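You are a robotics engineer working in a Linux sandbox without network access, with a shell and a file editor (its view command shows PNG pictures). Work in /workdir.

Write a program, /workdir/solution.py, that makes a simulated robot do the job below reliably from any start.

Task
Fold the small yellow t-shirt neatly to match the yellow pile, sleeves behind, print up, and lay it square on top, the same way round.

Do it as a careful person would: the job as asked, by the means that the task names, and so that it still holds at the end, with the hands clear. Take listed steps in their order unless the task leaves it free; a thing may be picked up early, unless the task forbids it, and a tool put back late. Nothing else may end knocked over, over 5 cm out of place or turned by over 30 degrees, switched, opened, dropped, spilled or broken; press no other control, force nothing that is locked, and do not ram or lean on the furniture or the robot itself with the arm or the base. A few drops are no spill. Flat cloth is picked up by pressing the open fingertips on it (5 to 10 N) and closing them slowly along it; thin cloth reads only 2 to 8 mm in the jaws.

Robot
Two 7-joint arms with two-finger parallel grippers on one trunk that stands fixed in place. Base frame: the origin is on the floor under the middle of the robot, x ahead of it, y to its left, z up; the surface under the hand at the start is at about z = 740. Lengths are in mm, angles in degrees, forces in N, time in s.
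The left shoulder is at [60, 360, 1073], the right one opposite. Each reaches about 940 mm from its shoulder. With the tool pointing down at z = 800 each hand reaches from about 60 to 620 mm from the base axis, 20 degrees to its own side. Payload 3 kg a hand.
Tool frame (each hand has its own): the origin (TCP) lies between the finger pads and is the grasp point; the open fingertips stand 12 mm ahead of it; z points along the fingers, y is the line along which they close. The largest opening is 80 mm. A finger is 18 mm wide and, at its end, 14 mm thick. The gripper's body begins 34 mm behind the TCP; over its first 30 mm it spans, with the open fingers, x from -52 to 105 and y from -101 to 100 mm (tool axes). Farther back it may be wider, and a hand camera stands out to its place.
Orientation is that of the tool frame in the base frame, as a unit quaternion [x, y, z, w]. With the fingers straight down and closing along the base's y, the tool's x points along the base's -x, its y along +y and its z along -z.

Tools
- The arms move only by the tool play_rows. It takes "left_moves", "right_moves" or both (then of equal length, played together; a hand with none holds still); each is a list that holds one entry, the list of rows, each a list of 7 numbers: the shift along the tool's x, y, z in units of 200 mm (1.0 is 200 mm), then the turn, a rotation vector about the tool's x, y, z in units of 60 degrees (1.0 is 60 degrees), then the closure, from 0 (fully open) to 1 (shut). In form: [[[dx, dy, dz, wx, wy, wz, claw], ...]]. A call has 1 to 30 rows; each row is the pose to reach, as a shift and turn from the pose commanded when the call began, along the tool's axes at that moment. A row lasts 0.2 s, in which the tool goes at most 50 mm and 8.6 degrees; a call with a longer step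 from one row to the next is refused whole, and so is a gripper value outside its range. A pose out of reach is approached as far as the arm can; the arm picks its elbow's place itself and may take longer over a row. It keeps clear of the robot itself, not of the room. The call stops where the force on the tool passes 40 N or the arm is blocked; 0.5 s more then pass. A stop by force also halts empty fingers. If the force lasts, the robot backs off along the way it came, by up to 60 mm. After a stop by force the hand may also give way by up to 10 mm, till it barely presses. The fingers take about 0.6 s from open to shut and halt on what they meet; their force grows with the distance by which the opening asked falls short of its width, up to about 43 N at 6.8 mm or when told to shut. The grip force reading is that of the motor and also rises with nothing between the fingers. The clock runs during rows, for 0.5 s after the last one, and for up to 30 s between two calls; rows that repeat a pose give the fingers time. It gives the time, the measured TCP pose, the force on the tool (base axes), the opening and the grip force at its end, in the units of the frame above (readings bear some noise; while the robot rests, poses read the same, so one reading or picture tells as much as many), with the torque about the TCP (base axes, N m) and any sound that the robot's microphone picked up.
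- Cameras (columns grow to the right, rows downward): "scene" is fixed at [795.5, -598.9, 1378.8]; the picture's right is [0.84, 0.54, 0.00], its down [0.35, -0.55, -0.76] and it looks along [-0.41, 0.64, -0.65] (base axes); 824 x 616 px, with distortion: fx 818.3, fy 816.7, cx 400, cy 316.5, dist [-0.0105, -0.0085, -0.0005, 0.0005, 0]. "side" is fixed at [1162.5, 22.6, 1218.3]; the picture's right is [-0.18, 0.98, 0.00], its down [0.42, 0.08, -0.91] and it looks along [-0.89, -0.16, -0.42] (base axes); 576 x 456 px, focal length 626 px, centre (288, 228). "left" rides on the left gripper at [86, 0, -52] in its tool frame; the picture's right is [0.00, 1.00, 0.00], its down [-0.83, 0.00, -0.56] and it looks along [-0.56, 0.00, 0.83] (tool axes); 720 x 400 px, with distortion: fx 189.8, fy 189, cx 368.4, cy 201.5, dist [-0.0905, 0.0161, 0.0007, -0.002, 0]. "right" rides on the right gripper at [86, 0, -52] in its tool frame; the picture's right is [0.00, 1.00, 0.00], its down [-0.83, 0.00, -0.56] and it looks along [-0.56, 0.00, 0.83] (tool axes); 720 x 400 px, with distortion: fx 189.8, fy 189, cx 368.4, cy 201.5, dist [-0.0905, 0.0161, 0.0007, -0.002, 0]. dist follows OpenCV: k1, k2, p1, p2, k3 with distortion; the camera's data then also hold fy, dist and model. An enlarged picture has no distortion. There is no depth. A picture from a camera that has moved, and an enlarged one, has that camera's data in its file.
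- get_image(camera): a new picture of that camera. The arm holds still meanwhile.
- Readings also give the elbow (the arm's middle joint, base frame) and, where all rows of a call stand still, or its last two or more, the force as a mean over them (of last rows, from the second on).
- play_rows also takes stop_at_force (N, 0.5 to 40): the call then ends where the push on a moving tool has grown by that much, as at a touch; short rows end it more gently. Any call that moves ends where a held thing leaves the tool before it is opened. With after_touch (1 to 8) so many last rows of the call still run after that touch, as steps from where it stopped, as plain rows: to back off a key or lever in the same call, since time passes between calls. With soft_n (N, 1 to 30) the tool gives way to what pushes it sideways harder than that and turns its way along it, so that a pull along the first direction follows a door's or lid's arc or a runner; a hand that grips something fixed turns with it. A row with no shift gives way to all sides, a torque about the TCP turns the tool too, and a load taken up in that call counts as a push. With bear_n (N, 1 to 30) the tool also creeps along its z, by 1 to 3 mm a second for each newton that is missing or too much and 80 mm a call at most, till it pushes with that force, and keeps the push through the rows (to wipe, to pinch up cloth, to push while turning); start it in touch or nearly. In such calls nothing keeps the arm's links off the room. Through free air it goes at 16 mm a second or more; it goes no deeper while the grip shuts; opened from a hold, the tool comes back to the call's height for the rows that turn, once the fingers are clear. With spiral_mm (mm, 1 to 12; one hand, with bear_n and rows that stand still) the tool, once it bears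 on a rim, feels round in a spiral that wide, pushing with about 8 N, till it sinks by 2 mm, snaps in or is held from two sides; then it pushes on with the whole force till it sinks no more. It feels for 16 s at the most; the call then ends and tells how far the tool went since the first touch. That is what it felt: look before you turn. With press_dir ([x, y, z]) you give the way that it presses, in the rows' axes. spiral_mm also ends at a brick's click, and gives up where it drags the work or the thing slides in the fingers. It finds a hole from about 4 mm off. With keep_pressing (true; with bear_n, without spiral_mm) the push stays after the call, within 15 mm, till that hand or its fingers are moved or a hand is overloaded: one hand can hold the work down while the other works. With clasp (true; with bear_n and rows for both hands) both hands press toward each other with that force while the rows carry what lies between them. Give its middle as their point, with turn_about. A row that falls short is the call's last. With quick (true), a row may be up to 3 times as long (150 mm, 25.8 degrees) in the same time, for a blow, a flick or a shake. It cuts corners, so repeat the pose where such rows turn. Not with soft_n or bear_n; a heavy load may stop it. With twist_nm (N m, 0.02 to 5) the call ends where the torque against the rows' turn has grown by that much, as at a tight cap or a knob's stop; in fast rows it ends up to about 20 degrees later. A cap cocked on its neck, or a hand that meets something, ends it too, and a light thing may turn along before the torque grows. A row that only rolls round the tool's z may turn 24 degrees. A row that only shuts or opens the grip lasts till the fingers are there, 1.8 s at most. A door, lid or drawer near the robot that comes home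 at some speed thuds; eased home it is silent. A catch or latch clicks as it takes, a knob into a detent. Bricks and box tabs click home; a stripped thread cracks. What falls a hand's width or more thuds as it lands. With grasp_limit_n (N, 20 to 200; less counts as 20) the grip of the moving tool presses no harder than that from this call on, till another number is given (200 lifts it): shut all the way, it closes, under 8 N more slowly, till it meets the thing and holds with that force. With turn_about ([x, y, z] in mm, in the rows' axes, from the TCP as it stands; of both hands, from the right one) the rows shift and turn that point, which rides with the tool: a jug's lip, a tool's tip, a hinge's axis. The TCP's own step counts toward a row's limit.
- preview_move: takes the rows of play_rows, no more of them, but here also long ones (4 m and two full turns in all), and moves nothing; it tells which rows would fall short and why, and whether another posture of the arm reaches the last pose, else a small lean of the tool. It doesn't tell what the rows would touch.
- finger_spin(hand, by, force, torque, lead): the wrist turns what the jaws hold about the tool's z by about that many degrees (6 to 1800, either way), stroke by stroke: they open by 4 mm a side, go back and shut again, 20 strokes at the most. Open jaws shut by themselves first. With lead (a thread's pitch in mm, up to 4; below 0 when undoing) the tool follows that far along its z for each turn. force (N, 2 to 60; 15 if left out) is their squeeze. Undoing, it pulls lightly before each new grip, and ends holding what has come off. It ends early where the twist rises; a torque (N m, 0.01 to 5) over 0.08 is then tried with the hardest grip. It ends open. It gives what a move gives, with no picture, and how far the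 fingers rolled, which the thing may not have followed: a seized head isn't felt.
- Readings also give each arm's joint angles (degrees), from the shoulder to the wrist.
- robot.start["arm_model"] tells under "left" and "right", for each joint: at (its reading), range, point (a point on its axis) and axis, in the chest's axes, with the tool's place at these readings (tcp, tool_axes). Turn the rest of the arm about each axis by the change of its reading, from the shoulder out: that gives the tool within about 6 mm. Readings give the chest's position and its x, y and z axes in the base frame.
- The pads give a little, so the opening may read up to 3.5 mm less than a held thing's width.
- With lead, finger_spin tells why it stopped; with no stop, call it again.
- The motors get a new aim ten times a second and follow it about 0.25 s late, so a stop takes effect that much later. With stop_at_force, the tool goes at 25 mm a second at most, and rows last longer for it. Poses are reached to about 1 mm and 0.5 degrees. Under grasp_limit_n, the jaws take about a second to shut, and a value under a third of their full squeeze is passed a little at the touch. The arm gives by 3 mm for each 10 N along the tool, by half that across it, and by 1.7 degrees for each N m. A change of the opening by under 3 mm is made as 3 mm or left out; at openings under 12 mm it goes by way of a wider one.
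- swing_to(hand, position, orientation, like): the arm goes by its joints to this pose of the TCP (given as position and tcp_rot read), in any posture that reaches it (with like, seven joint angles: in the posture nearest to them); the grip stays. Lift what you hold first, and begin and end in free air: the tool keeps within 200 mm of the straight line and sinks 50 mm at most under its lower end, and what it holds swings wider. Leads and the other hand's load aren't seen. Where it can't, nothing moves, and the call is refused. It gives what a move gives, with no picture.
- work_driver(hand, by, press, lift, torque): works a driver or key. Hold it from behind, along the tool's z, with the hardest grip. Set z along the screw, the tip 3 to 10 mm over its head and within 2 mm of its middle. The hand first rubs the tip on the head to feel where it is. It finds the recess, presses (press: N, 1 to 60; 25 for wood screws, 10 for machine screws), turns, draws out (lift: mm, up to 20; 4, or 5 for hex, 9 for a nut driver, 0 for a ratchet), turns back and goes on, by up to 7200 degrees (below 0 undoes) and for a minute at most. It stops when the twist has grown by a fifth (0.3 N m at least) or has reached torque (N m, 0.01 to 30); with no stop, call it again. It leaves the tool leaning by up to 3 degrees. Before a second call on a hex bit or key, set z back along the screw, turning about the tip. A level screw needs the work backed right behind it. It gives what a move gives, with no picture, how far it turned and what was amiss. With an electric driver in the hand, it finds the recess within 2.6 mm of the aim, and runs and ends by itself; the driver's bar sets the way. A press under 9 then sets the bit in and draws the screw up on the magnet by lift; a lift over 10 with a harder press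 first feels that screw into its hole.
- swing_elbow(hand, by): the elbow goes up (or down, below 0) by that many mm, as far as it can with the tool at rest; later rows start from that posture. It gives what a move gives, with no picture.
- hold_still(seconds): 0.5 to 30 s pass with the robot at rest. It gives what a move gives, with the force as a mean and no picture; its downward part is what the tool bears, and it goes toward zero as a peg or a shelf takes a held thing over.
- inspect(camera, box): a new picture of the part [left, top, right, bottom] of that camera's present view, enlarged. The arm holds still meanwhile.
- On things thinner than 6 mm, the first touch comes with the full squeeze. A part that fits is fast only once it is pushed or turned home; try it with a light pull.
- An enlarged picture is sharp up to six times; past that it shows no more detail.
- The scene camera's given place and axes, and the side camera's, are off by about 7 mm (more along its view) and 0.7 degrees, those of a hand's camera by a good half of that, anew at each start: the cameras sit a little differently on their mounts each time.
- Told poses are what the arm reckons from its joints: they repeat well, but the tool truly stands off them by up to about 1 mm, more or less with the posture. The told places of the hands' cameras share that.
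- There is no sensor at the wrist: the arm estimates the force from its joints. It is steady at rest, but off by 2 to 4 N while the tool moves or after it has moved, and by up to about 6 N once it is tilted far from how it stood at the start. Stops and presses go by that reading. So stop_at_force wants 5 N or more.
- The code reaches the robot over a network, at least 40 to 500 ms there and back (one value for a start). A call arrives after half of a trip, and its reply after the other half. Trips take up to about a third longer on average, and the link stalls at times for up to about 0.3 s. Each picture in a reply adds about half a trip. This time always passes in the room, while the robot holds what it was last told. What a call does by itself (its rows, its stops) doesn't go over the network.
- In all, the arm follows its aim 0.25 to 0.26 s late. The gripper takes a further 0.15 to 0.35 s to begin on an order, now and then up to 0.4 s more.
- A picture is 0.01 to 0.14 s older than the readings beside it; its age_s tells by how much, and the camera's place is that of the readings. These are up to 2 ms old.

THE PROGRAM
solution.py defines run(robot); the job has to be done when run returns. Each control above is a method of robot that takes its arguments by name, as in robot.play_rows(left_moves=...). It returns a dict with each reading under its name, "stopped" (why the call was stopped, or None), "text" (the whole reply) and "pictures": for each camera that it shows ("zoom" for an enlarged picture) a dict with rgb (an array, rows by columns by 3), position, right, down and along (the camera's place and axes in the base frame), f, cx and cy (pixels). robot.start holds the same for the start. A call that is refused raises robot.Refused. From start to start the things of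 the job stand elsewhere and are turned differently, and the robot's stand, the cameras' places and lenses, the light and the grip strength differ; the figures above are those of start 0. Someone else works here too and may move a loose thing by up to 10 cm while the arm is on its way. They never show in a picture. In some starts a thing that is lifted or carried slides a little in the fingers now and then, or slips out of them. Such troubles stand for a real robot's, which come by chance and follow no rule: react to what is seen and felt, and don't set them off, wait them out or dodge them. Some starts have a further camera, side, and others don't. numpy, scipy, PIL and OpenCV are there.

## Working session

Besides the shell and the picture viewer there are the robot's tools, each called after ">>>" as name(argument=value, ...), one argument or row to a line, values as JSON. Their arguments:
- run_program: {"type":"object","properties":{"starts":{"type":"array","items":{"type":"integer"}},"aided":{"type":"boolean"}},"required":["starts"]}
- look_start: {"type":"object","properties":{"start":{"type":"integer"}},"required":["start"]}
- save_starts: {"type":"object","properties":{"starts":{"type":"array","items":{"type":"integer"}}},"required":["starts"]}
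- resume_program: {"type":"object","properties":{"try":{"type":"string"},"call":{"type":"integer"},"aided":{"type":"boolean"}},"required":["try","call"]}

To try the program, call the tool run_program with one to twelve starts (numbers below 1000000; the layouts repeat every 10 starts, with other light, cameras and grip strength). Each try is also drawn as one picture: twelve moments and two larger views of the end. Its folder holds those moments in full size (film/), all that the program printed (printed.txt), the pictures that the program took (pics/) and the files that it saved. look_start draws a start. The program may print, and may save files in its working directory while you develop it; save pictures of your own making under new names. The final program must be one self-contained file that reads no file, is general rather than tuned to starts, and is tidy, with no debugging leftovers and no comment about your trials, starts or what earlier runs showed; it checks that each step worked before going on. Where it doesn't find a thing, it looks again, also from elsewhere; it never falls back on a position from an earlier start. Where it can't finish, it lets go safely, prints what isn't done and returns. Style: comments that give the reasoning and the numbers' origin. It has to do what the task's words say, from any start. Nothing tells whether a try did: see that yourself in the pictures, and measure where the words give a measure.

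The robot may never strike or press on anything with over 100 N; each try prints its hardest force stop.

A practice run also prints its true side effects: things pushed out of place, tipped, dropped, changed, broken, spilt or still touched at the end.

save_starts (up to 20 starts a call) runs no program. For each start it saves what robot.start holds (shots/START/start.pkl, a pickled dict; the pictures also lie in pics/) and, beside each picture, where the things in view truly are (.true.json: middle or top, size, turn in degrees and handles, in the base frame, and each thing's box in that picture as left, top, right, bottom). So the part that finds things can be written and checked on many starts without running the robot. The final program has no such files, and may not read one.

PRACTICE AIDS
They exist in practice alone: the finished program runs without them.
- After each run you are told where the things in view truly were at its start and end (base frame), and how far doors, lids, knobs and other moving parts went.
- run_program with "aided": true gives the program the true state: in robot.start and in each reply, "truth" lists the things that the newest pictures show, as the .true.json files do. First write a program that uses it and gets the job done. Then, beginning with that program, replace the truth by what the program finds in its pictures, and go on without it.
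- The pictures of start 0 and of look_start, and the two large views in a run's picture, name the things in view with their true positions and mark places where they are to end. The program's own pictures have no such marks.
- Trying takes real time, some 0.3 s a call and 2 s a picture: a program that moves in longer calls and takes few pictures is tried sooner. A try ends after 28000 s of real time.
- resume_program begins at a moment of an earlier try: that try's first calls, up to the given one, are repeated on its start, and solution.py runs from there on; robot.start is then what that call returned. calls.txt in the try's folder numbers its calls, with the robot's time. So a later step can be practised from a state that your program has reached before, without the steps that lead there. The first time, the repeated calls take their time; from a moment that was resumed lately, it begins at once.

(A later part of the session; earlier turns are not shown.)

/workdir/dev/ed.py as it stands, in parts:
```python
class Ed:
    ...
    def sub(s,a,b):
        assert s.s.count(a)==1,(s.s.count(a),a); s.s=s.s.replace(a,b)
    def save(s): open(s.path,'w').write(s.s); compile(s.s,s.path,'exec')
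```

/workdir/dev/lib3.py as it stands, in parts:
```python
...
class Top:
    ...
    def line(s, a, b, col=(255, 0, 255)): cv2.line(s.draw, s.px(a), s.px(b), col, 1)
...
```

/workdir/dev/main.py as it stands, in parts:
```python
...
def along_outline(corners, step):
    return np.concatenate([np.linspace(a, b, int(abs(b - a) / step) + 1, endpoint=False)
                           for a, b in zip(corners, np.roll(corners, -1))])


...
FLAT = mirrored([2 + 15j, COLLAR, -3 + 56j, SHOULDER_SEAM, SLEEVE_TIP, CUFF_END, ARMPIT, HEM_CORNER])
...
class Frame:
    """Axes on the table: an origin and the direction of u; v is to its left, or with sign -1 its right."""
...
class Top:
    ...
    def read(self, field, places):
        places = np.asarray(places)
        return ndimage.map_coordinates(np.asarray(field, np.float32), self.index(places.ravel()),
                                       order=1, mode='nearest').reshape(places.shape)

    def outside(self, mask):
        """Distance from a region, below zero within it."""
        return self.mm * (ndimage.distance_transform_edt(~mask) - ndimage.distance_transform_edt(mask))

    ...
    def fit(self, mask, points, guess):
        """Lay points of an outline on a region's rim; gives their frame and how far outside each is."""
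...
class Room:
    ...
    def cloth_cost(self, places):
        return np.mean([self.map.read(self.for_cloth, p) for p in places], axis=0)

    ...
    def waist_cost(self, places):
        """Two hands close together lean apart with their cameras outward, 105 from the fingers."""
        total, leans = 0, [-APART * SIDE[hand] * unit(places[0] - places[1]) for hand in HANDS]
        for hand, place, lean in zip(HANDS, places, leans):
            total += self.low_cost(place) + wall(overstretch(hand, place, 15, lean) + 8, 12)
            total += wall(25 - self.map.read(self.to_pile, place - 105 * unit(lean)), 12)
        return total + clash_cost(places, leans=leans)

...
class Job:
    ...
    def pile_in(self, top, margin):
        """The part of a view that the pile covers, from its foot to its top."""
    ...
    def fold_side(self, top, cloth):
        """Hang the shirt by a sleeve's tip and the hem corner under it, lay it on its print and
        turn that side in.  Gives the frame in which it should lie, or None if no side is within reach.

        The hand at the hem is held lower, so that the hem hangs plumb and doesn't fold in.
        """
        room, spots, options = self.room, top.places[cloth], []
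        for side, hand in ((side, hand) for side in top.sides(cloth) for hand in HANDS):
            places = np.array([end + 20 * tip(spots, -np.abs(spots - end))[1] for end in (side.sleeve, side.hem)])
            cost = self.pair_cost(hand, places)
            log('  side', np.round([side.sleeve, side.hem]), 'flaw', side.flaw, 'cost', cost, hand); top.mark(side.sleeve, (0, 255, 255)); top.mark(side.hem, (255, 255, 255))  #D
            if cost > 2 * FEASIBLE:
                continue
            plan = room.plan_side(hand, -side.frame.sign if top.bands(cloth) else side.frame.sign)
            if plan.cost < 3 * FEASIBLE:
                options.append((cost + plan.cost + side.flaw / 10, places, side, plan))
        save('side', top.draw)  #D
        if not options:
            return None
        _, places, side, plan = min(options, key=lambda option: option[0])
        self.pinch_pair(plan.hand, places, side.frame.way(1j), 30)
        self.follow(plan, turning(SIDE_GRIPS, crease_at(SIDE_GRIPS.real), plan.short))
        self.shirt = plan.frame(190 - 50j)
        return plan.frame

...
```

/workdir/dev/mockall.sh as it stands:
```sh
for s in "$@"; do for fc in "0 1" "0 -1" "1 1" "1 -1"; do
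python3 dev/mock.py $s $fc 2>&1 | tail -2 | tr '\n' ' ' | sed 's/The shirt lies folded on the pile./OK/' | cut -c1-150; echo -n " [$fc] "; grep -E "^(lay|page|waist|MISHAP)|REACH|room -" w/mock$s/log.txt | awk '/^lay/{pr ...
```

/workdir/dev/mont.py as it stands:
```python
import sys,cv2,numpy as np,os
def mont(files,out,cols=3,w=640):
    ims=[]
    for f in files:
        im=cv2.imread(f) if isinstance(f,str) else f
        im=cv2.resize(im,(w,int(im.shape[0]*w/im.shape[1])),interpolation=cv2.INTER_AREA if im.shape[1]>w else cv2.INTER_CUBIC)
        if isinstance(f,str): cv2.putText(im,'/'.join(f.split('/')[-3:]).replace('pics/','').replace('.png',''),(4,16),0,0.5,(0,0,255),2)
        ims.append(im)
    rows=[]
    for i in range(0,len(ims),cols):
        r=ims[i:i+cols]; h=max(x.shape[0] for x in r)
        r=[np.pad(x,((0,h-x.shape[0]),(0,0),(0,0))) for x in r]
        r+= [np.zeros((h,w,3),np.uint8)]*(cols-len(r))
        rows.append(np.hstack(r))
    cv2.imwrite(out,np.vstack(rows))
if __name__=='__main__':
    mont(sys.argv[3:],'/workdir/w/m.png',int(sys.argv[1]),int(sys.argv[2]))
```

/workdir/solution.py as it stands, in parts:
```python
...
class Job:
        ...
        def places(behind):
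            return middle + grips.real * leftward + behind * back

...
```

```bash
cd /workdir; cat dev/costs.py; cat dev/mock.py | head -120; cat dev/ed.py
```

```text
import sys,os,glob; sys.path.insert(0,'/workdir/dev'); os.chdir('/workdir/w')
import numpy as np, cv2, vis, main as M
from main import *
def room(L):
    D=f'/workdir/runs/014_start{110+L}/pics/'; P=[vis.load(f) for f in sorted(glob.glob(D+'00[1-9]_*t.png'))[:4]]
    l=[x for x in open(D+'../log.txt') if x.startswith('pile')][0].split(); pile=Frame(complex(l[1]),cis(float(l[2])))
    return Room([Top(p,650+150j,850,0,5) for p in P],pile,42)
if __name__=='__main__':
  out=[]
  for L in map(int,sys.argv[1:]):
    R=room(L); base=R.map.draw.copy()
    for hand in HANDS:
      for sign in (1,-1):
        d=R.plan_drape(hand,sign); p=R.plan_side(hand,sign) if hasattr(R,'plan_side') else d
        print(L,hand,sign,'drape %.1f v%d s%d ax%d'%(d.cost,d.stops[0].places[0].imag,d.short,deg(d.frame.axis)),'| side %.1f v%d s%d ax%d page %.1f'%(p.cost,p.stops[0].places[0].imag,p.short,deg(p.frame.axis),min(R.page_cost(p.frame,hand),99)))
        m=R.map; m.draw=base.copy(); m.poly(p.frame(clipped(FLAT,most=85)),(255,0,0)); m.poly(d.frame(mirrored([-13+82j,402+82j])-165j),(0,255,255)); m.mark(d.frame(-165j),(0,255,255))
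        for s in p.stops[:1]+p.stops[-1:]: [m.mark(z,(255,0,0),2) for z in p.frame(s.places)]
        for s in d.stops[-1:]+turning(CREASES-18j,-CREASES.imag)[-1:]: [m.mark(z,(0,255,0),2) for z in d.frame(s.places)]
        out.append(cv2.resize(m.draw[90:280,50:280,::-1],None,fx=1.7,fy=1.7))
  cv2.imwrite('m.png',np.vstack([np.hstack(out[i:i+4]) for i in range(0,len(out),4)]))
"""Kinematic dry run: real survey pictures, drawn shirts."""
import sys, os, time; sys.path.insert(0,'/workdir/dev')
S=int(sys.argv[1]); FACE=int(sys.argv[2]); CASE=int(sys.argv[3])
os.makedirs(f'/workdir/w/mock{S}',exist_ok=True); os.chdir(f'/workdir/w/mock{S}'); os.system('rm -f *.jpg')
import numpy as np, cv2, pickle, vis
import main as M
from main import cis, deg, unit
from scipy.spatial.transform import Rotation as Rot
D=f'/workdir/runs/014_start{110+S%10}/pics/'; import glob; SV=sorted(f for f in glob.glob(D+'00[1-9]_*t.png'))[:4]; K=[0]
class Robot:
    class Refused(Exception): pass
    def __init__(s):
        s.start=pickle.load(open(f'/workdir/shots/{S%10}/start.pkl','rb')); s.r={k:v for k,v in s.start.items() if k!='pictures'}; s.start=dict(s.r)
        s.polys=[]; s.real=True; s.tr=[]
    def play_rows(s,**kw):
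        r=dict(s.r); P={}
        for k,(rows,) in kw.items():
            h=k[:-6]; R=Rot.from_quat(r[h+'_tcp_rot']); p=np.array(r[h+'_position']); rows=np.array(rows); assert len(rows)<=30
            a=np.vstack([np.zeros(7),rows]); assert np.linalg.norm(np.diff(a[:,:3],axis=0),axis=1).max()*200<=50.01,(h,np.linalg.norm(np.diff(a[:,:3],axis=0),axis=1)*200)
            W=Rot.from_rotvec(a[:,3:6]*60,degrees=True); assert np.degrees((W[:-1].inv()*W[1:]).magnitude()).max()<8.6
            P[h]=(p+R.apply(rows[:,:3]*200),(R*W[1:]).as_matrix()[:,:,2])
            r[h+'_position']=list(P[h][0][-1]); r[h+'_tcp_rot']=list((R*W[-1]).as_quat()); r[h+'_width']=max(5,80*(1-rows[-1,6])); r[h+'_wrist_force']=[0,0,7]
        for h in M.HANDS:
            if h not in P: P[h]=(np.tile(r[h+'_position'],(len(rows),1)),np.tile(Rot.from_quat(r[h+'_tcp_rot']).as_matrix()[:,2],(len(rows),1)))
        Z={}
        for h,(p,z) in P.items():
            lean=unit(z[:,0]+1j*z[:,1])*np.degrees(np.arccos(np.clip(-z[:,2],-1,1))); o=M.overstretch(h,p[:,0]+1j*p[:,1],p[:,2]-740,lean)
            if o.max()>10: M.log('   !!REACH',h,o.max(),p[o.argmax()])
            f=p-207*z; Z[h]=f[:,0]+1j*f[:,1]
        r['t']+=.2*len(rows)+.7; s.r=r; return r
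    def swing_to(s,hand,position,orientation,like):
        r=dict(s.r); r[hand+'_position']=position; r[hand+'_tcp_rot']=orientation; r['t']+=3.5; s.r=r; return r
    def get_image(s,camera): K[0]+=1; return dict(pictures={camera:vis.load(SV[(K[0]-1)%4])})
    def inspect(s,camera,box):
        if s.real: return dict(pictures=dict(zoom=vis.load(D+s.real_name)))
        R=Rot.from_quat(s.r[camera+'_tcp_rot']).as_matrix(); A=R@M.CAMERA_AXES.T
        p=dict(position=np.array(s.r[camera+'_position'])+R@M.CAMERA_AT,right=A[:,0],down=A[:,1],along=A[:,2],f=300,cx=500,cy=400)
        im=np.full((800,1000,3),(125,138,142),np.uint8)
        for P,col in s.polys+PILE: cv2.fillPoly(im,[vis.project(p,np.column_stack([P.real,P.imag,np.full(len(P),744)])).round().astype(np.int32)],col)
        p['rgb']=im; return dict(pictures=dict(zoom=p))
rb=Robot(); Y=(200,175,50); RED=(220,90,50); BANDP=M.mirrored([108+50j,136+50j]); DRAW=[]
def wrap(cls,name,pre=None,post=None):
    f=getattr(cls,name)
    def g(self,*a,**k):
        if pre: pre(self,*a,**k)
        t=time.time(); r=f(self,*a,**k)
        if post: post(self,r,*a,**k)
        if time.time()-t>.4 and cls is M.Room: M.log('   cpu',name,time.time()-t)
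        return r
    setattr(cls,name,g)
def real(name):
    def f(self,*a,**k): rb.real=True; rb.real_name=name
    return f
PILE=[]
def fake(self,*a,**k):
    rb.real=False
    if self.room: PILE[:]=[(self.room.pile(M.FOLDED),Y)]
import glob; ZN,ZH=[os.path.basename(f) for f in sorted(glob.glob(D+'*zoom.png'))[:2]]; wrap(M.Job,'find_pile',real(ZN),fake); wrap(M.Job,'take_heap',real(ZH),fake)
n=[0]
def trail(self,r,hand,start):
    end,way=r; n[0]+=1; L=240 if n[0]<2 else 435; rb.polys=[(end-way*np.array([0,L/2+70j,L,L/2-70j]),Y)]; DRAW.append((rb.polys[0][0],(255,255,255)))
wrap(M.Room,'plan_trail',None,trail)
st={}
def follow(self,plan,more): st['plan']=plan
wrap(M.Job,'follow',follow)
def diag(self,r,length):
    F=st['plan'].frame; a,b=M.SLEEVE_TIP,np.conj(M.HEM_CORNER); z=(M.along_outline(M.FLAT,5)-(a+b)/2)/unit(b-a)*.95
    # the collar half is at negative imag; CASE mirrors along the line
    case=CASE*(-1)**st.setdefault('k',0); st['k']+=1
    f=lambda q:F(200+case*q.real+1j*q.imag)
    rb.polys=[(f(z[z.imag<0]),Y),(f(np.conj(z[z.imag>0])),Y)]+[(f((BANDP-(a+b)/2)/unit(b-a)*.95),RED)]*FACE; DRAW.append((rb.polys[0][0],(0,0,255)))
wrap(M.Job,'lay_by_ends',None,diag)
def side(self,r,*a):
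    if r: rb.polys=[(r(M.clipped(M.FLAT,most=M.crease_at(M.FLAT.real))),Y)]; DRAW.append((rb.polys[0][0],(255,0,0)))
wrap(M.Job,'fold_side',None,side)
def page(self,F,*a):
    rb.polys=[(F(M.mirrored([-10+86j,402+78j])),Y),(F(BANDP),RED)]; DRAW.append((rb.polys[0][0],(0,255,255)))
wrap(M.Job,'turn_page',None,page); wrap(M.Room,'plan_lay')
M.Job.check_stack=lambda self:0
if __name__!='__main__': raise SystemExit
J=[]; wrap(M.Job,'let_go',lambda self: J.append(self))
t=time.time(); M.run(rb); print(S,'cpu %.1f robot %.0f'%(time.time()-t,rb.r['t']))
m=J[0].room.map
for P,c in DRAW: m.poly(P,c)
cv2.imwrite('plan.png',cv2.resize(m.draw[80:290,30:300,::-1],None,fx=2,fy=2))
class Ed:
    def __init__(s,path='/workdir/dev/main.py'): s.path=path; s.s=open(path).read()
    def rep(s,a,b,new):
        assert s.s.count(a)==1,(s.s.count(a),a)
        i=s.s.index(a); j=s.s.index(b,i+1) if b else len(s.s); s.s=s.s[:i]+new+s.s[j:]
    def sub(s,a,b):
        assert s.s.count(a)==1,(s.s.count(a),a); s.s=s.s.replace(a,b)
    def save(s): open(s.path,'w').write(s.s); compile(s.s,s.path,'exec')
```

```bash
cd /workdir/dev; cat > e1.py <<'EOF'
from ed import Ed
e=Ed()
e.sub("""        strip = [frame(u + middle + v) for u in (0, 130, 270, 400) for v in (-85j, 85j)]""",
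"""        strip = [frame(u + middle + v) for u in (0, 130, 270, 400) for v in (-100j, 100j)]""")
e.sub("self.waist_cost(waist) + self.cloth_cost(strip)","self.waist_cost(waist) + 2 * self.cloth_cost(strip)")
e.sub("penalty, stops = (cut + short) / 40,","penalty, stops = cut / 35 + short / 70,")
e.sub("""        points = along_outline(FLAT, 8)
        points = points[points.imag < 62]
        sleeve = (points.imag < -137) & (points.real < 185)
        body = points[~sleeve]
        frame, misses = top.fit(cloth, body[body.real < 400], Frame(planned.origin + top.places[cloth].mean() - planned(185 - 45j), planned.axis, planned.sign))
        misses = np.abs(top.read(top.outside(cloth), frame(points)))
        neck, hem = misses[points.real < 22].mean(), misses[points.real > 400].max()
        seam = misses[(points.real > 185) & (points.real < 390)].max()
""","""        points = along_outline(FLAT, 8)
        points = points[points.imag < 62]
        sleeve = (points.imag < -137) & (points.real < 185)
        frame = Frame(planned.origin + top.places[cloth].mean() - planned(185 - 45j), planned.axis, planned.sign)
        # Where the shirt touches the pile, its outline can't be told.
        to_pile = top.outside(self.pile_in(top, 20))
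        for _ in range(2):
            shown = top.read(to_pile, frame(points)) > 10
            frame, _ = top.fit(cloth, points[shown & ~sleeve & (points.real < 400)], frame)
        misses = np.abs(top.read(top.outside(cloth), frame(points))) * shown
        neck, hem = misses[points.real < 22].mean(), misses[points.real > 400].max()
        seam = misses[(points.real > 185) & (points.real < 390)].max()
""")
e.sub("return frame, ends + 1j * line(ends), misses[sleeve].max() < 35","return frame, ends + 1j * line(ends), shown.all() and misses[sleeve].max() < 35")
e.save()
EOF
python3 e1.py; cd /workdir; python3 dev/costs.py 3 6 4 5
```

```text
3 left 1 drape 16.7 v-275 s110 ax-154 | side 21.7 v-225 s60 ax-101 page 99.0
3 left -1 drape 12.7 v-275 s110 ax-150 | side 19.0 v-275 s0 ax-116 page 99.0
3 right 1 drape 21.1 v-275 s110 ax110 | side 28.6 v-175 s85 ax76 page 99.0
3 right -1 drape 22.0 v-275 s110 ax92 | side 30.2 v-175 s85 ax80 page 99.0
6 left 1 drape 11.7 v-275 s110 ax-158 | side 16.0 v-275 s0 ax-82 page 99.0
6 left -1 drape 13.3 v-275 s110 ax-120 | side 19.4 v-175 s85 ax-82 page 99.0
6 right 1 drape 9.0 v-275 s110 ax104 | side 15.0 v-175 s85 ax90 page 99.0
6 right -1 drape 11.1 v-275 s110 ax104 | side 15.9 v-275 s0 ax86 page 99.0
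4 left 1 drape 6.4 v-235 s110 ax-131 | side 9.5 v-275 s0 ax-72 page 99.0
4 left -1 drape 4.0 v-275 s110 ax-158 | side 7.1 v-275 s0 ax-138 page 17.1
4 right 1 drape 3.8 v-275 s110 ax112 | side 8.1 v-275 s0 ax78 page 99.0
4 right -1 drape 4.3 v-275 s110 ax112 | side 8.5 v-275 s0 ax64 page 76.1
5 left 1 drape 3.4 v-275 s0 ax-114 | side 6.0 v-275 s0 ax-74 page 99.0
5 left -1 drape 2.9 v-275 s110 ax-160 | side 5.2 v-275 s0 ax-122 page 99.0
5 right 1 drape 3.2 v-275 s110 ax117 | side 6.3 v-275 s0 ax78 page 79.5
5 right -1 drape 3.8 v-275 s110 ax114 | side 6.7 v-275 s0 ax59 page 75.0
```

View /workdir/w/m.png

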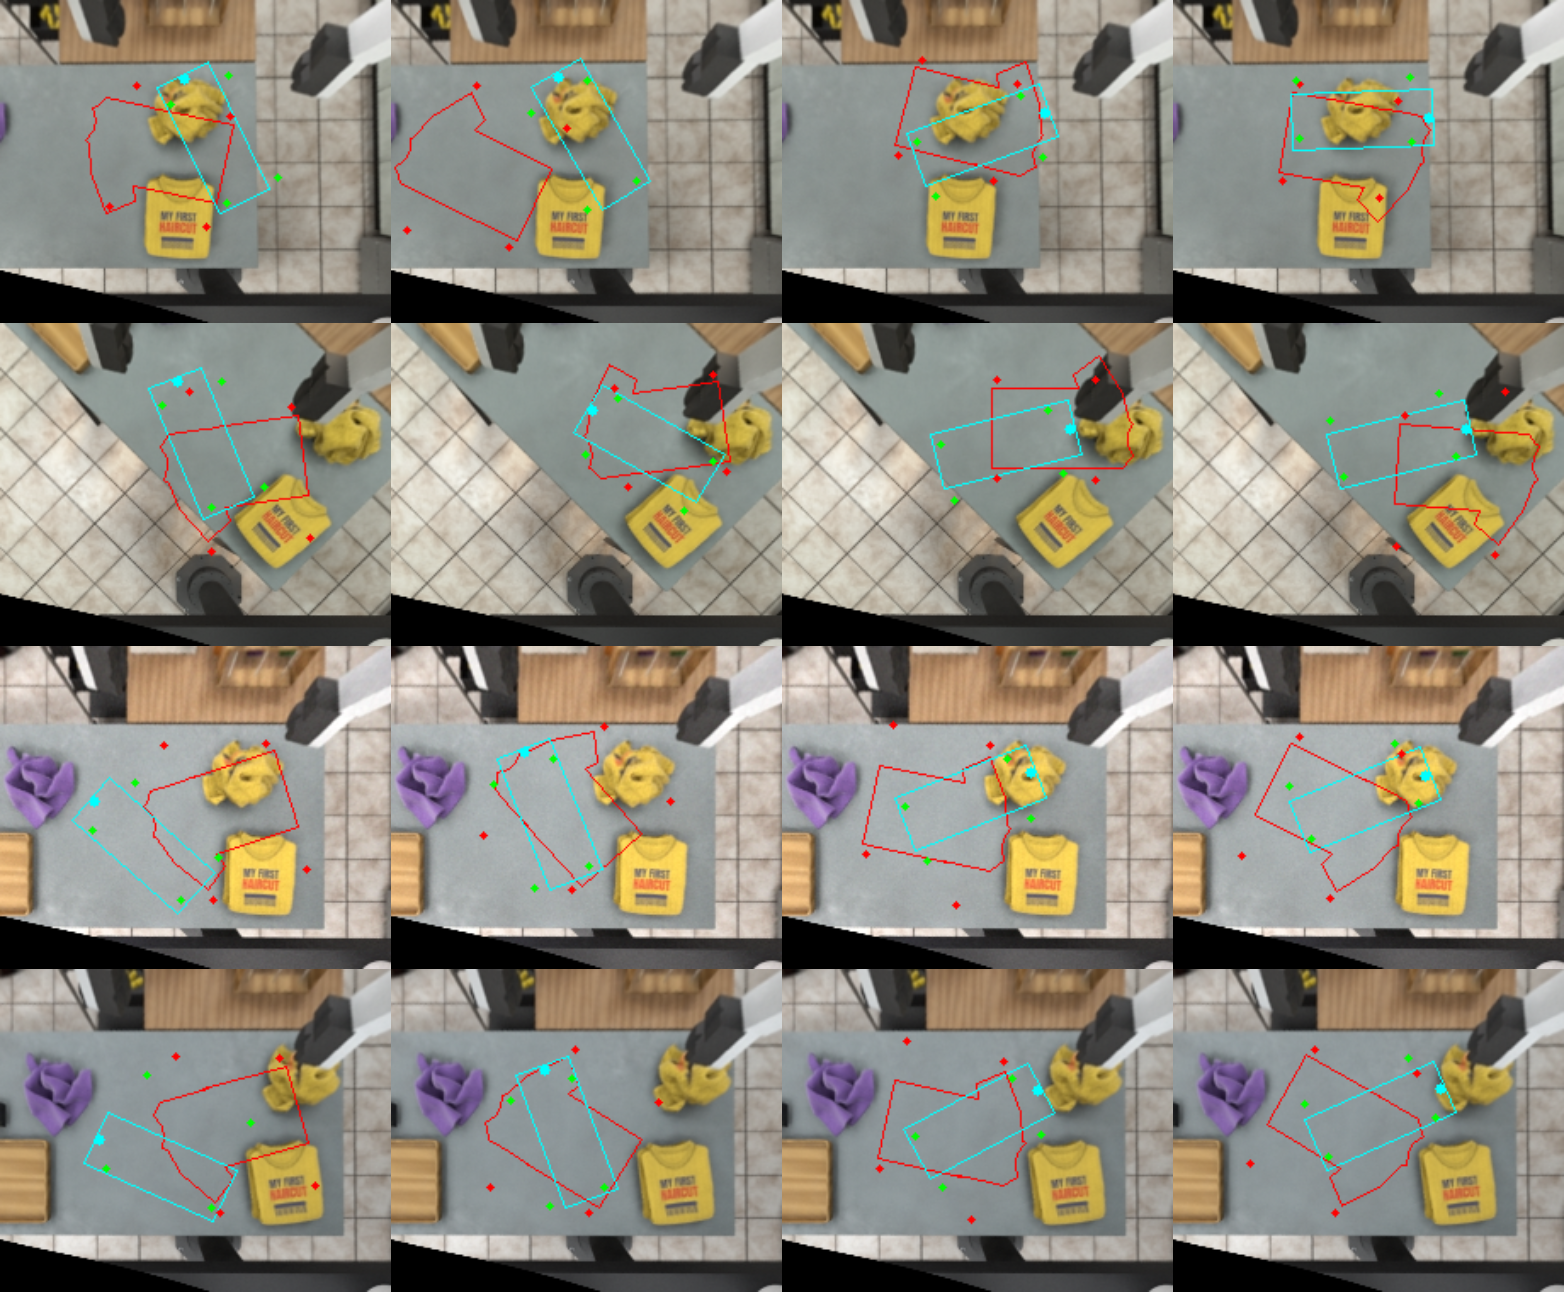

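```bash
cd /workdir/dev; sed -i 's/if plan.cost < 3 \* FEASIBLE:/if plan.cost < 4 * FEASIBLE:/' main.py; cd /workdir; timeout 300 bash dev/mockall.sh 40 43 2>&1 | tail -20; cp dev/main.py solution.py
```

```text
 [0 -1] lay 1.0 l v-335.0 s0; lay 4.7 r v-275.0 s0; page [(3.7, 'right', False)]; lay 2.25 r v-275.0 s110; waist cost 0.41; 

OK 40 cpu 6.7 robot 142 
 [1 1] lay 1.0 l v-335.0 s0; lay 3.44 l v-275.0 s0; page [(2.8, 'left', False)]; lay 1.71 l v-275.0 s0; waist cost 0.5; 

OK 40 cpu 5.9 robot 147 
 [1 -1] lay 1.0 l v-335.0 s0; lay 4.9 r v-275.0 s0; page [(3.8, 'right', False)]; lay 2.44 r v-275.0 s110; waist cost 0.39; 

OK 43 cpu 7.4 robot 147 
 [0 1] lay 5.12 l v-335.0 s0; lay 21.74 l v-225.0 s60; page [(17.8, 'left', False)]; lay 16.68 l v-275.0 s110; waist cost 2.27; 

OK 43 cpu 9.5 robot 180 
 [0 -1] lay 5.12 l v-335.0 s0; lay 5.12 l v-335.0 s0; lay 21.74 l v-225.0 s60; page [(17.8, 'left', False)]; lay 16.68 l v-275.0 s110; waist cost 2.27; 

OK 43 cpu 6.3 robot 155 
 [1 1] lay 5.12 l v-335.0 s0; lay 19.01 l v-275.0 s0; page [(14.8, 'left', False)]; lay 12.71 l v-275.0 s110; waist cost 1.66; 

OK 43 cpu 5.6 robot 188 
 [1 -1] lay 5.12 l v-335.0 s0; lay 5.12 l v-335.0 s0; lay 19.01 l v-275.0 s0; page [(14.8, 'left', False)]; lay 12.71 l v-275.0 s110; waist cost 1.66; 
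```

>>> run_program(
  starts=[130,131,132,133,134,135,136,137,138,139,141,145],
  aided=true,
)

```text
start 130: the program ran to its end; ended at 320 s after 92 calls; force stops 1, the hardest at 44 N; side effects: none; picture: runs/015_start130/film.png
truly, at the start (base frame, mm): small yellow t-shirt middle [663.0, -218.0, 770.0], its own corners (two of the hem, then the upper outer ends) [[629.0, -236.0, 747.0], [657.0, -236.0, 741.0], [725.0, -300.0, 741.0], [628.0, -120.0, 741.0]], the middle of its top edge [704.0, -190.0, 741.0], 21% lying open; folded yellow t-shirt middle [382.0, -171.0, 771.0], turned -86.0 degrees; folded yellow t-shirt middle [394.0, -165.0, 750.0], turned -88.0 degrees; black bottle pump middle [952.0, -71.0, 816.0], turned 0.0 degrees; black bottle pump middle [952.0, -146.0, 816.0], turned 0.0 degrees
truly, at the end (base frame, mm): small yellow t-shirt middle [523.0, 49.0, 748.0], its own corners (two of the hem, then the upper outer ends) [[491.0, 1.0, 758.0], [429.0, 0.0, 772.0], [677.0, 203.0, 761.0], [568.0, -158.0, 741.0]], the middle of its top edge [692.0, 53.0, 742.0], 61% lying open; bamboo towel tray middle [380.0, 620.0, 751.0], turned -90.0 degrees; black bottle holder middle [570.0, 752.0, 751.0], turned -90.0 degrees
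Starting over: the pile has been moved
Starting over: stopped in row 26 (right hand): the force on the tool passed its limit at 44 N (the readings are from after the stop); the commanded pose is now the measured one
Not done: the shirt is not folded and on the pile.

start 131: the program ran to its end; ended at 344 s after 97 calls; force stops 0; side effects: kid tee is still touched; picture: runs/015_start131/film.png
truly, at the start (base frame, mm): small yellow t-shirt middle [699.0, -44.0, 770.0], its own corners (two of the hem, then the upper outer ends) [[665.0, -61.0, 747.0], [692.0, -62.0, 741.0], [760.0, -127.0, 741.0], [666.0, 55.0, 741.0]], the middle of its top edge [740.0, -16.0, 741.0], 21% lying open; black bottle pump middle [952.0, 29.0, 816.0], turned 0.0 degrees; folded yellow t-shirt middle [388.0, -41.0, 771.0], turned -93.0 degrees; black bottle pump middle [952.0, -46.0, 816.0], turned 0.0 degrees; folded yellow t-shirt middle [398.0, -41.0, 750.0], turned -96.0 degrees
truly, at the end (base frame, mm): small yellow t-shirt middle [553.0, 186.0, 748.0], its own corners (two of the hem, then the upper outer ends) [[562.0, 100.0, 743.0], [311.0, 159.0, 750.0], [511.0, -19.0, 771.0], [727.0, 331.0, 758.0]], the middle of its top edge [691.0, 121.0, 742.0], 61% lying open; black bottle pump middle [952.0, 29.0, 816.0], turned 0.0 degrees; black bottle pump middle [952.0, -46.0, 816.0], turned 0.0 degrees; orange backbar bottle middle [1039.0, 55.0, 801.0], turned -4.0 degrees; folded yellow t-shirt middle [398.0, -41.0, 750.0], turned -96.0 degrees; black bottle pump middle [952.0, -121.0, 816.0], turned 0.0 degrees; purple backbar bottle middle [1039.0, -40.0, 801.0], turned 3.0 degrees; folded yellow t-shirt middle [388.0, -41.0, 771.0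], turned -93.0 degrees; purple towel middle [644.0, 578.0, 761.0], its own corners [[745.0, 656.0, 746.0], [661.0, 573.0, 742.0], [703.0, 487.0, 743.0], [509.0, 594.0, 743.0]], 29% lying open; green backbar bottle middle [1039.0, -135.0, 801.0], turned 2.0 degrees

start 132: the program ran to its end; ended at 323 s after 89 calls; force stops 0; side effects: none; picture: runs/015_start132/film.png
truly, at the start (base frame, mm): small yellow t-shirt middle [692.0, -65.0, 770.0], its own corners (two of the hem, then the upper outer ends) [[654.0, -68.0, 747.0], [679.0, -80.0, 741.0], [716.0, -166.0, 741.0], [700.0, 38.0, 741.0]], the middle of its top edge [741.0, -56.0, 741.0], 21% lying open; folded yellow t-shirt middle [371.0, 6.0, 771.0], turned -95.0 degrees; folded yellow t-shirt middle [381.0, 4.0, 750.0], turned -98.0 degrees; black bottle pump middle [952.0, -71.0, 816.0], turned 0.0 degrees
truly, at the end (base frame, mm): small yellow t-shirt middle [543.0, 315.0, 748.0], its own corners (two of the hem, then the upper outer ends) [[512.0, 484.0, 792.0], [646.0, 514.0, 742.0], [736.0, 198.0, 743.0], [517.0, 195.0, 764.0]], the middle of its top edge [489.0, 135.0, 742.0], 65% lying open; bamboo towel tray middle [380.0, 770.0, 751.0], turned -90.0 degrees; green cuticle gel bottle middle [295.0, 938.0, 777.0], turned -85.0 degrees; blue primer bottle middle [385.0, 938.0, 777.0], turned -96.0 degrees; white top coat bottle middle [475.0, 938.0, 777.0], turned -86.0 degrees; pink base coat bottle middle [340.0, 1004.0, 777.0], turned -87.0 degrees; red color coat bottle middle [430.0, 1004.0, 777.0], turned -93.0 degrees; black bottle holder middle [570.0, 902.0, 751.0], turned -90.0 degrees
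Not done: the shirt is not folded and on the pile.

start 133: the program ran to its end; ended at 345 s after 97 calls; force stops 0; side effects: none; picture: runs/015_start133/film.png
truly, at the start (base frame, mm): small yellow t-shirt middle [719.0, 203.0, 771.0], its own corners (two of the hem, then the upper outer ends) [[683.0, 192.0, 747.0], [709.0, 186.0, 741.0], [763.0, 109.0, 741.0], [707.0, 306.0, 741.0]], the middle of its top edge [765.0, 221.0, 741.0], 22% lying open; folded yellow t-shirt middle [423.0, 229.0, 771.0], turned -94.0 degrees; folded yellow t-shirt middle [433.0, 228.0, 750.0], turned -97.0 degrees
truly, at the end (base frame, mm): small yellow t-shirt middle [502.0, 505.0, 752.0], its own corners (two of the hem, then the upper outer ends) [[363.0, 406.0, 759.0], [450.0, 445.0, 741.0], [584.0, 633.0, 756.0], [665.0, 380.0, 742.0]], the middle of its top edge [593.0, 631.0, 742.0], 46% lying open; purple towel middle [694.0, 827.0, 761.0], its own corners [[796.0, 905.0, 746.0], [712.0, 823.0, 742.0], [754.0, 736.0, 743.0], [559.0, 844.0, 743.0]], 29% lying open; folded yellow t-shirt middle [433.0, 228.0, 750.0], turned -97.0 degrees; folded yellow t-shirt middle [423.0, 229.0, 771.0], turned -94.0 degrees; bamboo towel tray middle [430.0, 970.0, 751.0], turned -90.0 degrees
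Starting over: the print is not up

start 134: the program ran to its end; ended at 344 s after 92 calls; force stops 0; side effects: none; picture: runs/015_start134/film.png
truly, at the start (base frame, mm): small yellow t-shirt middle [662.0, 45.0, 770.0], its own corners (two of the hem, then the upper outer ends) [[624.0, 40.0, 747.0], [650.0, 30.0, 741.0], [691.0, -54.0, 741.0], [665.0, 149.0, 741.0]], the middle of its top edge [710.0, 56.0, 741.0], 21% lying open; folded yellow t-shirt middle [388.0, 2.0, 771.0], turned -94.0 degrees; folded yellow t-shirt middle [398.0, 2.0, 750.0], turned -96.0 degrees
truly, at the end (base frame, mm): small yellow t-shirt middle [534.0, 296.0, 755.0], its own corners (two of the hem, then the upper outer ends) [[710.0, 210.0, 745.0], [679.0, 370.0, 779.0], [442.0, 302.0, 741.0], [417.0, 277.0, 744.0]], the middle of its top edge [393.0, 281.0, 742.0], 33% lying open; purple towel middle [644.0, 628.0, 761.0], its own corners [[745.0, 706.0, 746.0], [661.0, 623.0, 742.0], [703.0, 537.0, 743.0], [509.0, 644.0, 743.0]], 29% lying open; folded yellow t-shirt middle [384.0, 2.0, 771.0], turned -94.0 degrees; folded yellow t-shirt middle [394.0, 2.0, 750.0], turned -96.0 degrees; black bottle pump middle [952.0, 79.0, 816.0], turned 0.0 degrees; orange backbar bottle middle [1039.0, 105.0, 801.0], turned -4.0 degrees; black bottle pump middle [952.0, 4.0, 816.0], turned 0.0 degrees

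start 135: the program ran to its end; ended at 335 s after 98 calls; force stops 0; side effects: none; picture: runs/015_start135/film.png
truly, at the start (base frame, mm): small yellow t-shirt middle [731.0, -117.0, 770.0], its own corners (two of the hem, then the upper outer ends) [[697.0, -134.0, 747.0], [724.0, -135.0, 741.0], [791.0, -200.0, 741.0], [698.0, -18.0, 741.0]], the middle of its top edge [772.0, -90.0, 741.0], 22% lying open; folded yellow t-shirt middle [430.0, -63.0, 771.0], turned -84.0 degrees; folded yellow t-shirt middle [441.0, -54.0, 750.0], turned -86.0 degrees
truly, at the end (base frame, mm): small yellow t-shirt middle [638.0, 35.0, 755.0], its own corners (two of the hem, then the upper outer ends) [[667.0, -56.0, 742.0], [730.0, -140.0, 762.0], [489.0, -21.0, 788.0], [582.0, 160.0, 770.0]], the middle of its top edge [565.0, 187.0, 742.0], 45% lying open; bamboo towel tray middle [430.0, 720.0, 751.0], turned -90.0 degrees
Starting over: the pile has been moved
Starting over: the print is not up
Not done: the shirt is not folded and on the pile.

start 136: the program ran to its end; ended at 340 s after 104 calls; force stops 0; side effects: none; picture: runs/015_start136/film.png
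truly, at the start (base frame, mm): small yellow t-shirt middle [721.0, -224.0, 770.0], its own corners (two of the hem, then the upper outer ends) [[689.0, -203.0, 747.0], [702.0, -227.0, 741.0], [679.0, -318.0, 741.0], [790.0, -146.0, 741.0]], the middle of its top edge [765.0, -246.0, 741.0], 22% lying open; folded yellow t-shirt middle [472.0, -56.0, 771.0], turned -139.0 degrees; folded yellow t-shirt middle [478.0, -64.0, 750.0], turned -142.0 degrees
truly, at the end (base frame, mm): small yellow t-shirt middle [768.0, 50.0, 748.0], its own corners (two of the hem, then the upper outer ends) [[849.0, 294.0, 761.0], [608.0, 178.0, 751.0], [747.0, -140.0, 748.0], [666.0, 49.0, 741.0]], the middle of its top edge [847.0, -100.0, 747.0], 55% lying open
Starting over: the print is not up
Not done: the shirt is not folded and on the pile.

start 137: the program ran to its end; ended at 327 s after 92 calls; force stops 0; side effects: none; picture: runs/015_start137/film.png
truly, at the start (base frame, mm): small yellow t-shirt middle [659.0, -272.0, 770.0], its own corners (two of the hem, then the upper outer ends) [[629.0, -295.0, 747.0], [656.0, -291.0, 741.0], [735.0, -342.0, 741.0], [609.0, -181.0, 741.0]], the middle of its top edge [695.0, -237.0, 741.0], 21% lying open; folded yellow t-shirt middle [375.0, -236.0, 771.0], turned -91.0 degrees; folded yellow t-shirt middle [385.0, -234.0, 750.0], turned -93.0 degrees
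truly, at the end (base frame, mm): small yellow t-shirt middle [487.0, 51.0, 750.0], its own corners (two of the hem, then the upper outer ends) [[337.0, -133.0, 767.0], [336.0, -37.0, 747.0], [573.0, 157.0, 779.0], [678.0, -50.0, 741.0]], the middle of its top edge [598.0, 197.0, 742.0], 56% lying open; pink base coat bottle middle [340.0, 754.0, 777.0], turned -87.0 degrees; green cuticle gel bottle middle [295.0, 688.0, 777.0], turned -85.0 degrees; blue primer bottle middle [385.0, 688.0, 777.0], turned -96.0 degrees; red color coat bottle middle [430.0, 754.0, 777.0], turned -93.0 degrees; white top coat bottle middle [475.0, 688.0, 777.0], turned -86.0 degrees; bamboo towel tray middle [380.0, 520.0, 751.0], turned -90.0 degrees; black bottle holder middle [570.0, 652.0, 751.0], turned -90.0 degrees
Starting over: the print is not up
Not done: the shirt is not folded and on the pile.

start 138: the program ran to its end; ended at 315 s after 97 calls; force stops 0; side effects: none; picture: runs/015_start138/film.png
truly, at the start (base frame, mm): small yellow t-shirt middle [678.0, 49.0, 770.0], its own corners (two of the hem, then the upper outer ends) [[640.0, 46.0, 747.0], [665.0, 35.0, 741.0], [702.0, -51.0, 741.0], [686.0, 153.0, 741.0]], the middle of its top edge [727.0, 59.0, 741.0], 21% lying open; folded yellow t-shirt middle [359.0, 22.0, 771.0], turned -87.0 degrees; folded yellow t-shirt middle [369.0, 27.0, 750.0], turned -90.0 degrees
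truly, at the end (base frame, mm): small yellow t-shirt middle [471.0, 383.0, 757.0], its own corners (two of the hem, then the upper outer ends) [[405.0, 581.0, 744.0], [465.0, 464.0, 766.0], [490.0, 249.0, 772.0], [585.0, 293.0, 776.0]], the middle of its top edge [538.0, 298.0, 756.0], 32% lying open; bamboo towel tray middle [380.0, 820.0, 751.0], turned -90.0 degrees; green cuticle gel bottle middle [295.0, 988.0, 777.0], turned -85.0 degrees; blue primer bottle middle [385.0, 988.0, 777.0], turned -96.0 degrees; white top coat bottle middle [475.0, 988.0, 777.0], turned -86.0 degrees; pink base coat bottle middle [340.0, 1054.0, 777.0], turned -87.0 degrees
Starting over: the shirt is not where it was laid
Starting over: the shirt doesn't hang free
Not done: the shirt is not folded and on the pile.

start 139: the program ran to its end; ended at 336 s after 108 calls; force stops 0; side effects: none; picture: runs/015_start139/film.png
truly, at the start (base frame, mm): small yellow t-shirt middle [644.0, -107.0, 771.0], its own corners (two of the hem, then the upper outer ends) [[610.0, -124.0, 747.0], [637.0, -125.0, 741.0], [705.0, -190.0, 741.0], [611.0, -8.0, 741.0]], the middle of its top edge [685.0, -79.0, 741.0], 21% lying open; folded yellow t-shirt middle [383.0, -195.0, 771.0], turned -87.0 degrees; folded yellow t-shirt middle [394.0, -189.0, 750.0], turned -90.0 degrees
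truly, at the end (base frame, mm): small yellow t-shirt middle [623.0, 71.0, 747.0], its own corners (two of the hem, then the upper outer ends) [[417.0, -61.0, 742.0], [479.0, 211.0, 741.0], [742.0, 281.0, 741.0], [690.0, -143.0, 748.0]], the middle of its top edge [597.0, 81.0, 746.0], 67% lying open; green cuticle gel bottle middle [295.0, 788.0, 777.0], turned -85.0 degrees; blue primer bottle middle [385.0, 788.0, 777.0], turned -96.0 degrees; pink base coat bottle middle [340.0, 854.0, 777.0], turned -87.0 degrees; white top coat bottle middle [475.0, 788.0, 777.0], turned -86.0 degrees; red color coat bottle middle [430.0, 854.0, 777.0], turned -93.0 degrees; bamboo towel tray middle [380.0, 620.0, 751.0], turned -90.0 degrees; black bottle holder middle [570.0, 752.0, 751.0], turned -90.0 degrees
Starting over: the shirt is not where it was laid
Starting over: the pile has been moved
Starting over: the pile has been moved
Not done: the shirt is not folded and on the pile.

start 141: the program ran to its end; ended at 318 s after 95 calls; force stops 2, the hardest at 40 N; side effects: none; picture: runs/015_start141/film.png
truly, at the start (base frame, mm): small yellow t-shirt middle [699.0, -44.0, 770.0], its own corners (two of the hem, then the upper outer ends) [[665.0, -61.0, 747.0], [692.0, -62.0, 741.0], [760.0, -127.0, 741.0], [666.0, 55.0, 741.0]], the middle of its top edge [740.0, -16.0, 741.0], 21% lying open; folded yellow t-shirt middle [388.0, -41.0, 771.0], turned -93.0 degrees; folded yellow t-shirt middle [398.0, -41.0, 750.0], turned -96.0 degrees
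truly, at the end (base frame, mm): small yellow t-shirt middle [554.0, 81.0, 749.0], its own corners (two of the hem, then the upper outer ends) [[707.0, -93.0, 762.0], [509.0, -153.0, 742.0], [324.0, 85.0, 749.0], [516.0, 189.0, 763.0]], the middle of its top edge [507.0, 262.0, 742.0], 68% lying open; bamboo towel tray middle [380.0, 720.0, 751.0], turned -90.0 degrees; green cuticle gel bottle middle [295.0, 888.0, 777.0], turned -85.0 degrees; blue primer bottle middle [385.0, 888.0, 777.0], turned -96.0 degrees; white top coat bottle middle [475.0, 888.0, 777.0], turned -86.0 degrees; red color coat bottle middle [430.0, 954.0, 777.0], turned -93.0 degrees; black bottle holder middle [570.0, 852.0, 751.0], turned -90.0 degrees
Starting over: stopped in row 2 (left hand): the force on the tool passed its limit at 40 N (the readings are from after the stop); the commanded pose is now the measured one
Starting over: stopped in row 2 (left hand): the force on the tool passed its limit at 40 N (the readings are from after the stop); the commanded pose is now the measured one
Not done: the shirt is not folded and on the pile.

start 145: the program ran to its end; ended at 344 s after 101 calls; force stops 0; side effects: kid tee is still touched; picture: runs/015_start145/film.png
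truly, at the start (base frame, mm): small yellow t-shirt middle [731.0, -117.0, 770.0], its own corners (two of the hem, then the upper outer ends) [[697.0, -134.0, 747.0], [724.0, -135.0, 741.0], [792.0, -200.0, 741.0], [698.0, -18.0, 741.0]], the middle of its top edge [772.0, -89.0, 741.0], 22% lying open; folded yellow t-shirt middle [430.0, -63.0, 771.0], turned -84.0 degrees; folded yellow t-shirt middle [441.0, -54.0, 750.0], turned -86.0 degrees
truly, at the end (base frame, mm): small yellow t-shirt middle [661.0, 184.0, 746.0], its own corners (two of the hem, then the upper outer ends) [[669.0, 98.0, 759.0], [718.0, -50.0, 746.0], [423.0, 102.0, 741.0], [776.0, 387.0, 761.0]], the middle of its top edge [545.0, 329.0, 742.0], 80% lying open; folded yellow t-shirt middle [441.0, -54.0, 750.0], turned -86.0 degrees; folded yellow t-shirt middle [430.0, -63.0, 771.0], turned -84.0 degrees; black bottle pump middle [1002.0, -46.0, 816.0], turned 0.0 degrees; black bottle pump middle [1002.0, 29.0, 816.0], turned 0.0 degrees; black bottle pump middle [1002.0, -121.0, 816.0], turned 0.0 degrees; purple backbar bottle middle [1089.0, -40.0, 801.0], turned 3.0 degrees; orange backbar bottle middle [1089.0, 55.0, 801.0], turned -4.0 degrees; green backbar bottle middle [1089.0, -135.0, 801.0], turned 2.0 degrees
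```

```bash
cd /workdir; for s in 130 131 132 134 137 139; do echo == $s; grep -E "^(TAIL|lay|CREASE|page|STRIP|END|MISHAP|EMPTY|corner|waist)" runs/015_start$s/log.txt | cut -c1-210; done
```

```text
== 130
TAIL 0 214.45
TAIL 1 436.09
lay 1.03 left (708+52j) -100.0 1 start v -335.0 short 0
lay 4.72 right (504+160j) 82.0 1.0 start v -275.0 short 0
MISHAP the pile has been moved
lay 4.88 left (510+130j) -130.0 -1.0 start v -275.0 short 0
CREASE at (37.62-5.79j) 5.73 offset [18.9  3.1] flaws [0.5 0.3 1.1 1.3 0.8 0.4] sleeve 31.306921 end 386.45 [ 99.9 101.4  98.6  94.9  91.3  87.2  78.1] 
lay 3.55 left (570+76j) -68.0 1.0 start v -275.0 short 0
CREASE at (42.84+9.97j) 6.85 offset [ -5.2 -29.2] flaws [0.5 2.3 2.3 1.9 1.2 0.3] sleeve 12.720861 end 391.31 [80.1 74.3 67.4 67.3 62.5 58.5 47.2] 
MISHAP stopped in row 26 (right hand): the force on the tool passed its limit at 44 N (the readings are from after the stop); the commanded pose is now the measured one
lay 5.8 right (504+94j) 24.0 1.0 start v -275.0 short 0
CREASE at (38.44-8.37j) 2.23 offset [ 2.5 19. ] flaws [0.7 4.9 4.3 1.3 0.8 0.8] sleeve 63.94022 end 364.59 [79.1 91.  97.4 97.  95.3 93.5 93.2] 
corner right (563.7-156.24j)
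== 131
TAIL 0 261.43
TAIL 1 417.68
lay 1.33 left (552+262j) -160.0 -1 start v -335.0 short 0
corner left (709.67+155.14j)
TAIL 0 368.72
TAIL 1 400.66
lay 1.25 left (552+262j) -160.0 -1 start v -335.0 short 0
corner left (690.17+161.14j)
TAIL 0 362.17
TAIL 1 368.37
TAIL 2 413.31
lay 1.31 left (552+262j) -160.0 -1 start v -335.0 short 0
lay 6.41 right (498+274j) 82.0 1.0 start v -275.0 short 0
CREASE at (36.07-1.16j) -6.15 offset [-23.9  15.4] flaws [1.  3.7 2.9 1.6 2.  0.3] sleeve 61.660946 end 375.96 [57.6 67.1 73.6 79.4 83.8 86.2 90.7] 
corner left (738.62+205.14j)
TAIL 0 403.81
lay 1.26 left (552+262j) -160.0 -1 start v -335.0 short 0
corner left (733.67+159.64j)
== 132
TAIL 0 273.37
TAIL 1 403.31
lay 1.51 left (558+298j) -164.0 -1 start v -335.0 short 0
corner left (694.71+225.73j)
TAIL 0 359.9
TAIL 1 333.55
TAIL 2 373.6
TAIL 3 380.21
lay 1.36 left (558+298j) -164.0 -1 start v -335.0 short 0
lay 8.06 right (504+304j) 78.0 1.0 start v -275.0 short 0
CREASE at (17.43+0.77j) 7.65 offset [ 19.5 -27. ] flaws [0.4 0.2 0.4 1.8 2.3 0.6] sleeve 8.61141 end 400.67 [100.3  93.7  91.   86.7  76.3  64.   49.6] 
corner left (734.33+189.82j)
TAIL 0 424.6
lay 1.82 left (552+298j) -162.0 -1 start v -335.0 short 0
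lay 8.06 right (504+304j) 78.0 1.0 start v -275.0 short 0
== 134
TAIL 0 226.64
TAIL 1 437.38
lay 1.99 left (558+298j) -162.0 -1 start v -335.0 short 0
lay 8.04 right (504+304j) 78.0 1.0 start v -275.0 short 0
CREASE at (32.16+19.08j) -7.97 offset [-40.5  -9.8] flaws [1.3 3.9 2.6 2.7 1.5 0.5] sleeve 65.7292 end 366.07 [39.4 48.2 55.8 60.5 63.5 64.9 63. ] 
lay 9.68 left (600+118j) -72.0 1.0 start v -275.0 short 0
CREASE at (42.84+63.71j) 10.27 offset [-42.4 -85.4] flaws [1.1 3.1 3.4 5.7 2.2 0.3] sleeve 11.553556 end 372.48 [41.6 34.2 23.9 21.6 12.   1.1 -9.7] 
corner left (629.36+273.06j)
TAIL 0 396.53
lay 1.55 left (564+298j) -164.0 -1 start v -335.0 short 0
corner left (742.71+213.73j)
TAIL 0 358.99
TAIL 1 369.13
TAIL 2 388.3
TAIL 3 342.4
lay 1.59 left (564+298j) -164.0 -1 start v -335.0 short 0
== 137
TAIL 0 236.55
TAIL 1 423.71
lay 0.54 left (462-104j) -40.0 -1 start v -335.0 short 0
corner left (771.28+41.92j)
TAIL 0 423.56
lay 0.54 left (462-104j) -40.0 -1 start v -335.0 short 0
lay 5.4 left (504+52j) -130.0 -1.0 start v -275.0 short 0
CREASE at (12.03-15.46j) 3.12 offset [16.3 -4.6] flaws [0.4 0.7 0.5 1.1 1.  0.6] sleeve 15.580653 end 402.78 [98.2 95.8 93.3 92.5 90.  81.3 69.8] 
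page [(4.1, 'left', False)]
lay 2.3 left (510+232j) -172.0 -1.0 start v -275.0 short 110
MISHAP the print is not up
lay 4.58 left (582-14j) -66.0 1.0 start v -275.0 short 0
CREASE at (14.81+103.04j) 26.44 offset [ -46.1 -154.8] flaws [ 1.5  1.3  6.1 10.3  5.4  0.6] sleeve 40.781483 end 353.14 [ 35.4  17.2  -1.8 -17.2 -36.2 -65.9 -88.4] 
lay 6.11 left (486+76j) -124.0 -1.0 start v -275.0 short 0
== 139
TAIL 0 230.58
TAIL 1 425.94
lay 0.77 left (720+46j) -98.0 1 start v -335.0 short 0
lay 3.84 left (522+130j) -128.0 -1.0 start v -275.0 short 0
MISHAP the shirt is not where it was laid
lay 4.16 right (582+118j) 64.0 -1.0 start v -275.0 short 0
MISHAP the pile has been moved
MISHAP the pile has been moved
corner right (327.06+211.7j)
TAIL 0 415.11
lay 0.77 left (726+52j) -96.0 1 start v -335.0 short 0
corner left (500.74+195.61j)
TAIL 0 414.2
lay 0.77 left (726+52j) -96.0 1 start v -335.0 short 0
corner left (476.74+218.11j)
```

```bash
cd /workdir; python3 dev/mont.py 8 240 $(for s in 130 131 132 134 135 137 139 141; do ls runs/015_start$s/v*crease.jpg runs/015_start$s/v*strip.jpg 2>/dev/null | sort | head -4; done); for s in 130 131 132 134 135 137 139 141; do ls runs/015_start$s/v*crease.jpg runs/015_start$s/v*strip.jpg 2>/dev/null | sort | head -4 | xargs -n1 basename | tr '\n' ' '; echo $s; done
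```

```text
v11_crease.jpg v13_crease.jpg v18_crease.jpg 130
v16_crease.jpg 131
v13_crease.jpg 132
v07_crease.jpg v09_crease.jpg 134
v14_crease.jpg v15_strip.jpg 135
v10_crease.jpg v11_strip.jpg v15_crease.jpg 137
139
v15_crease.jpg 141basename: missing operand
Try 'basename --help' for more information.
```

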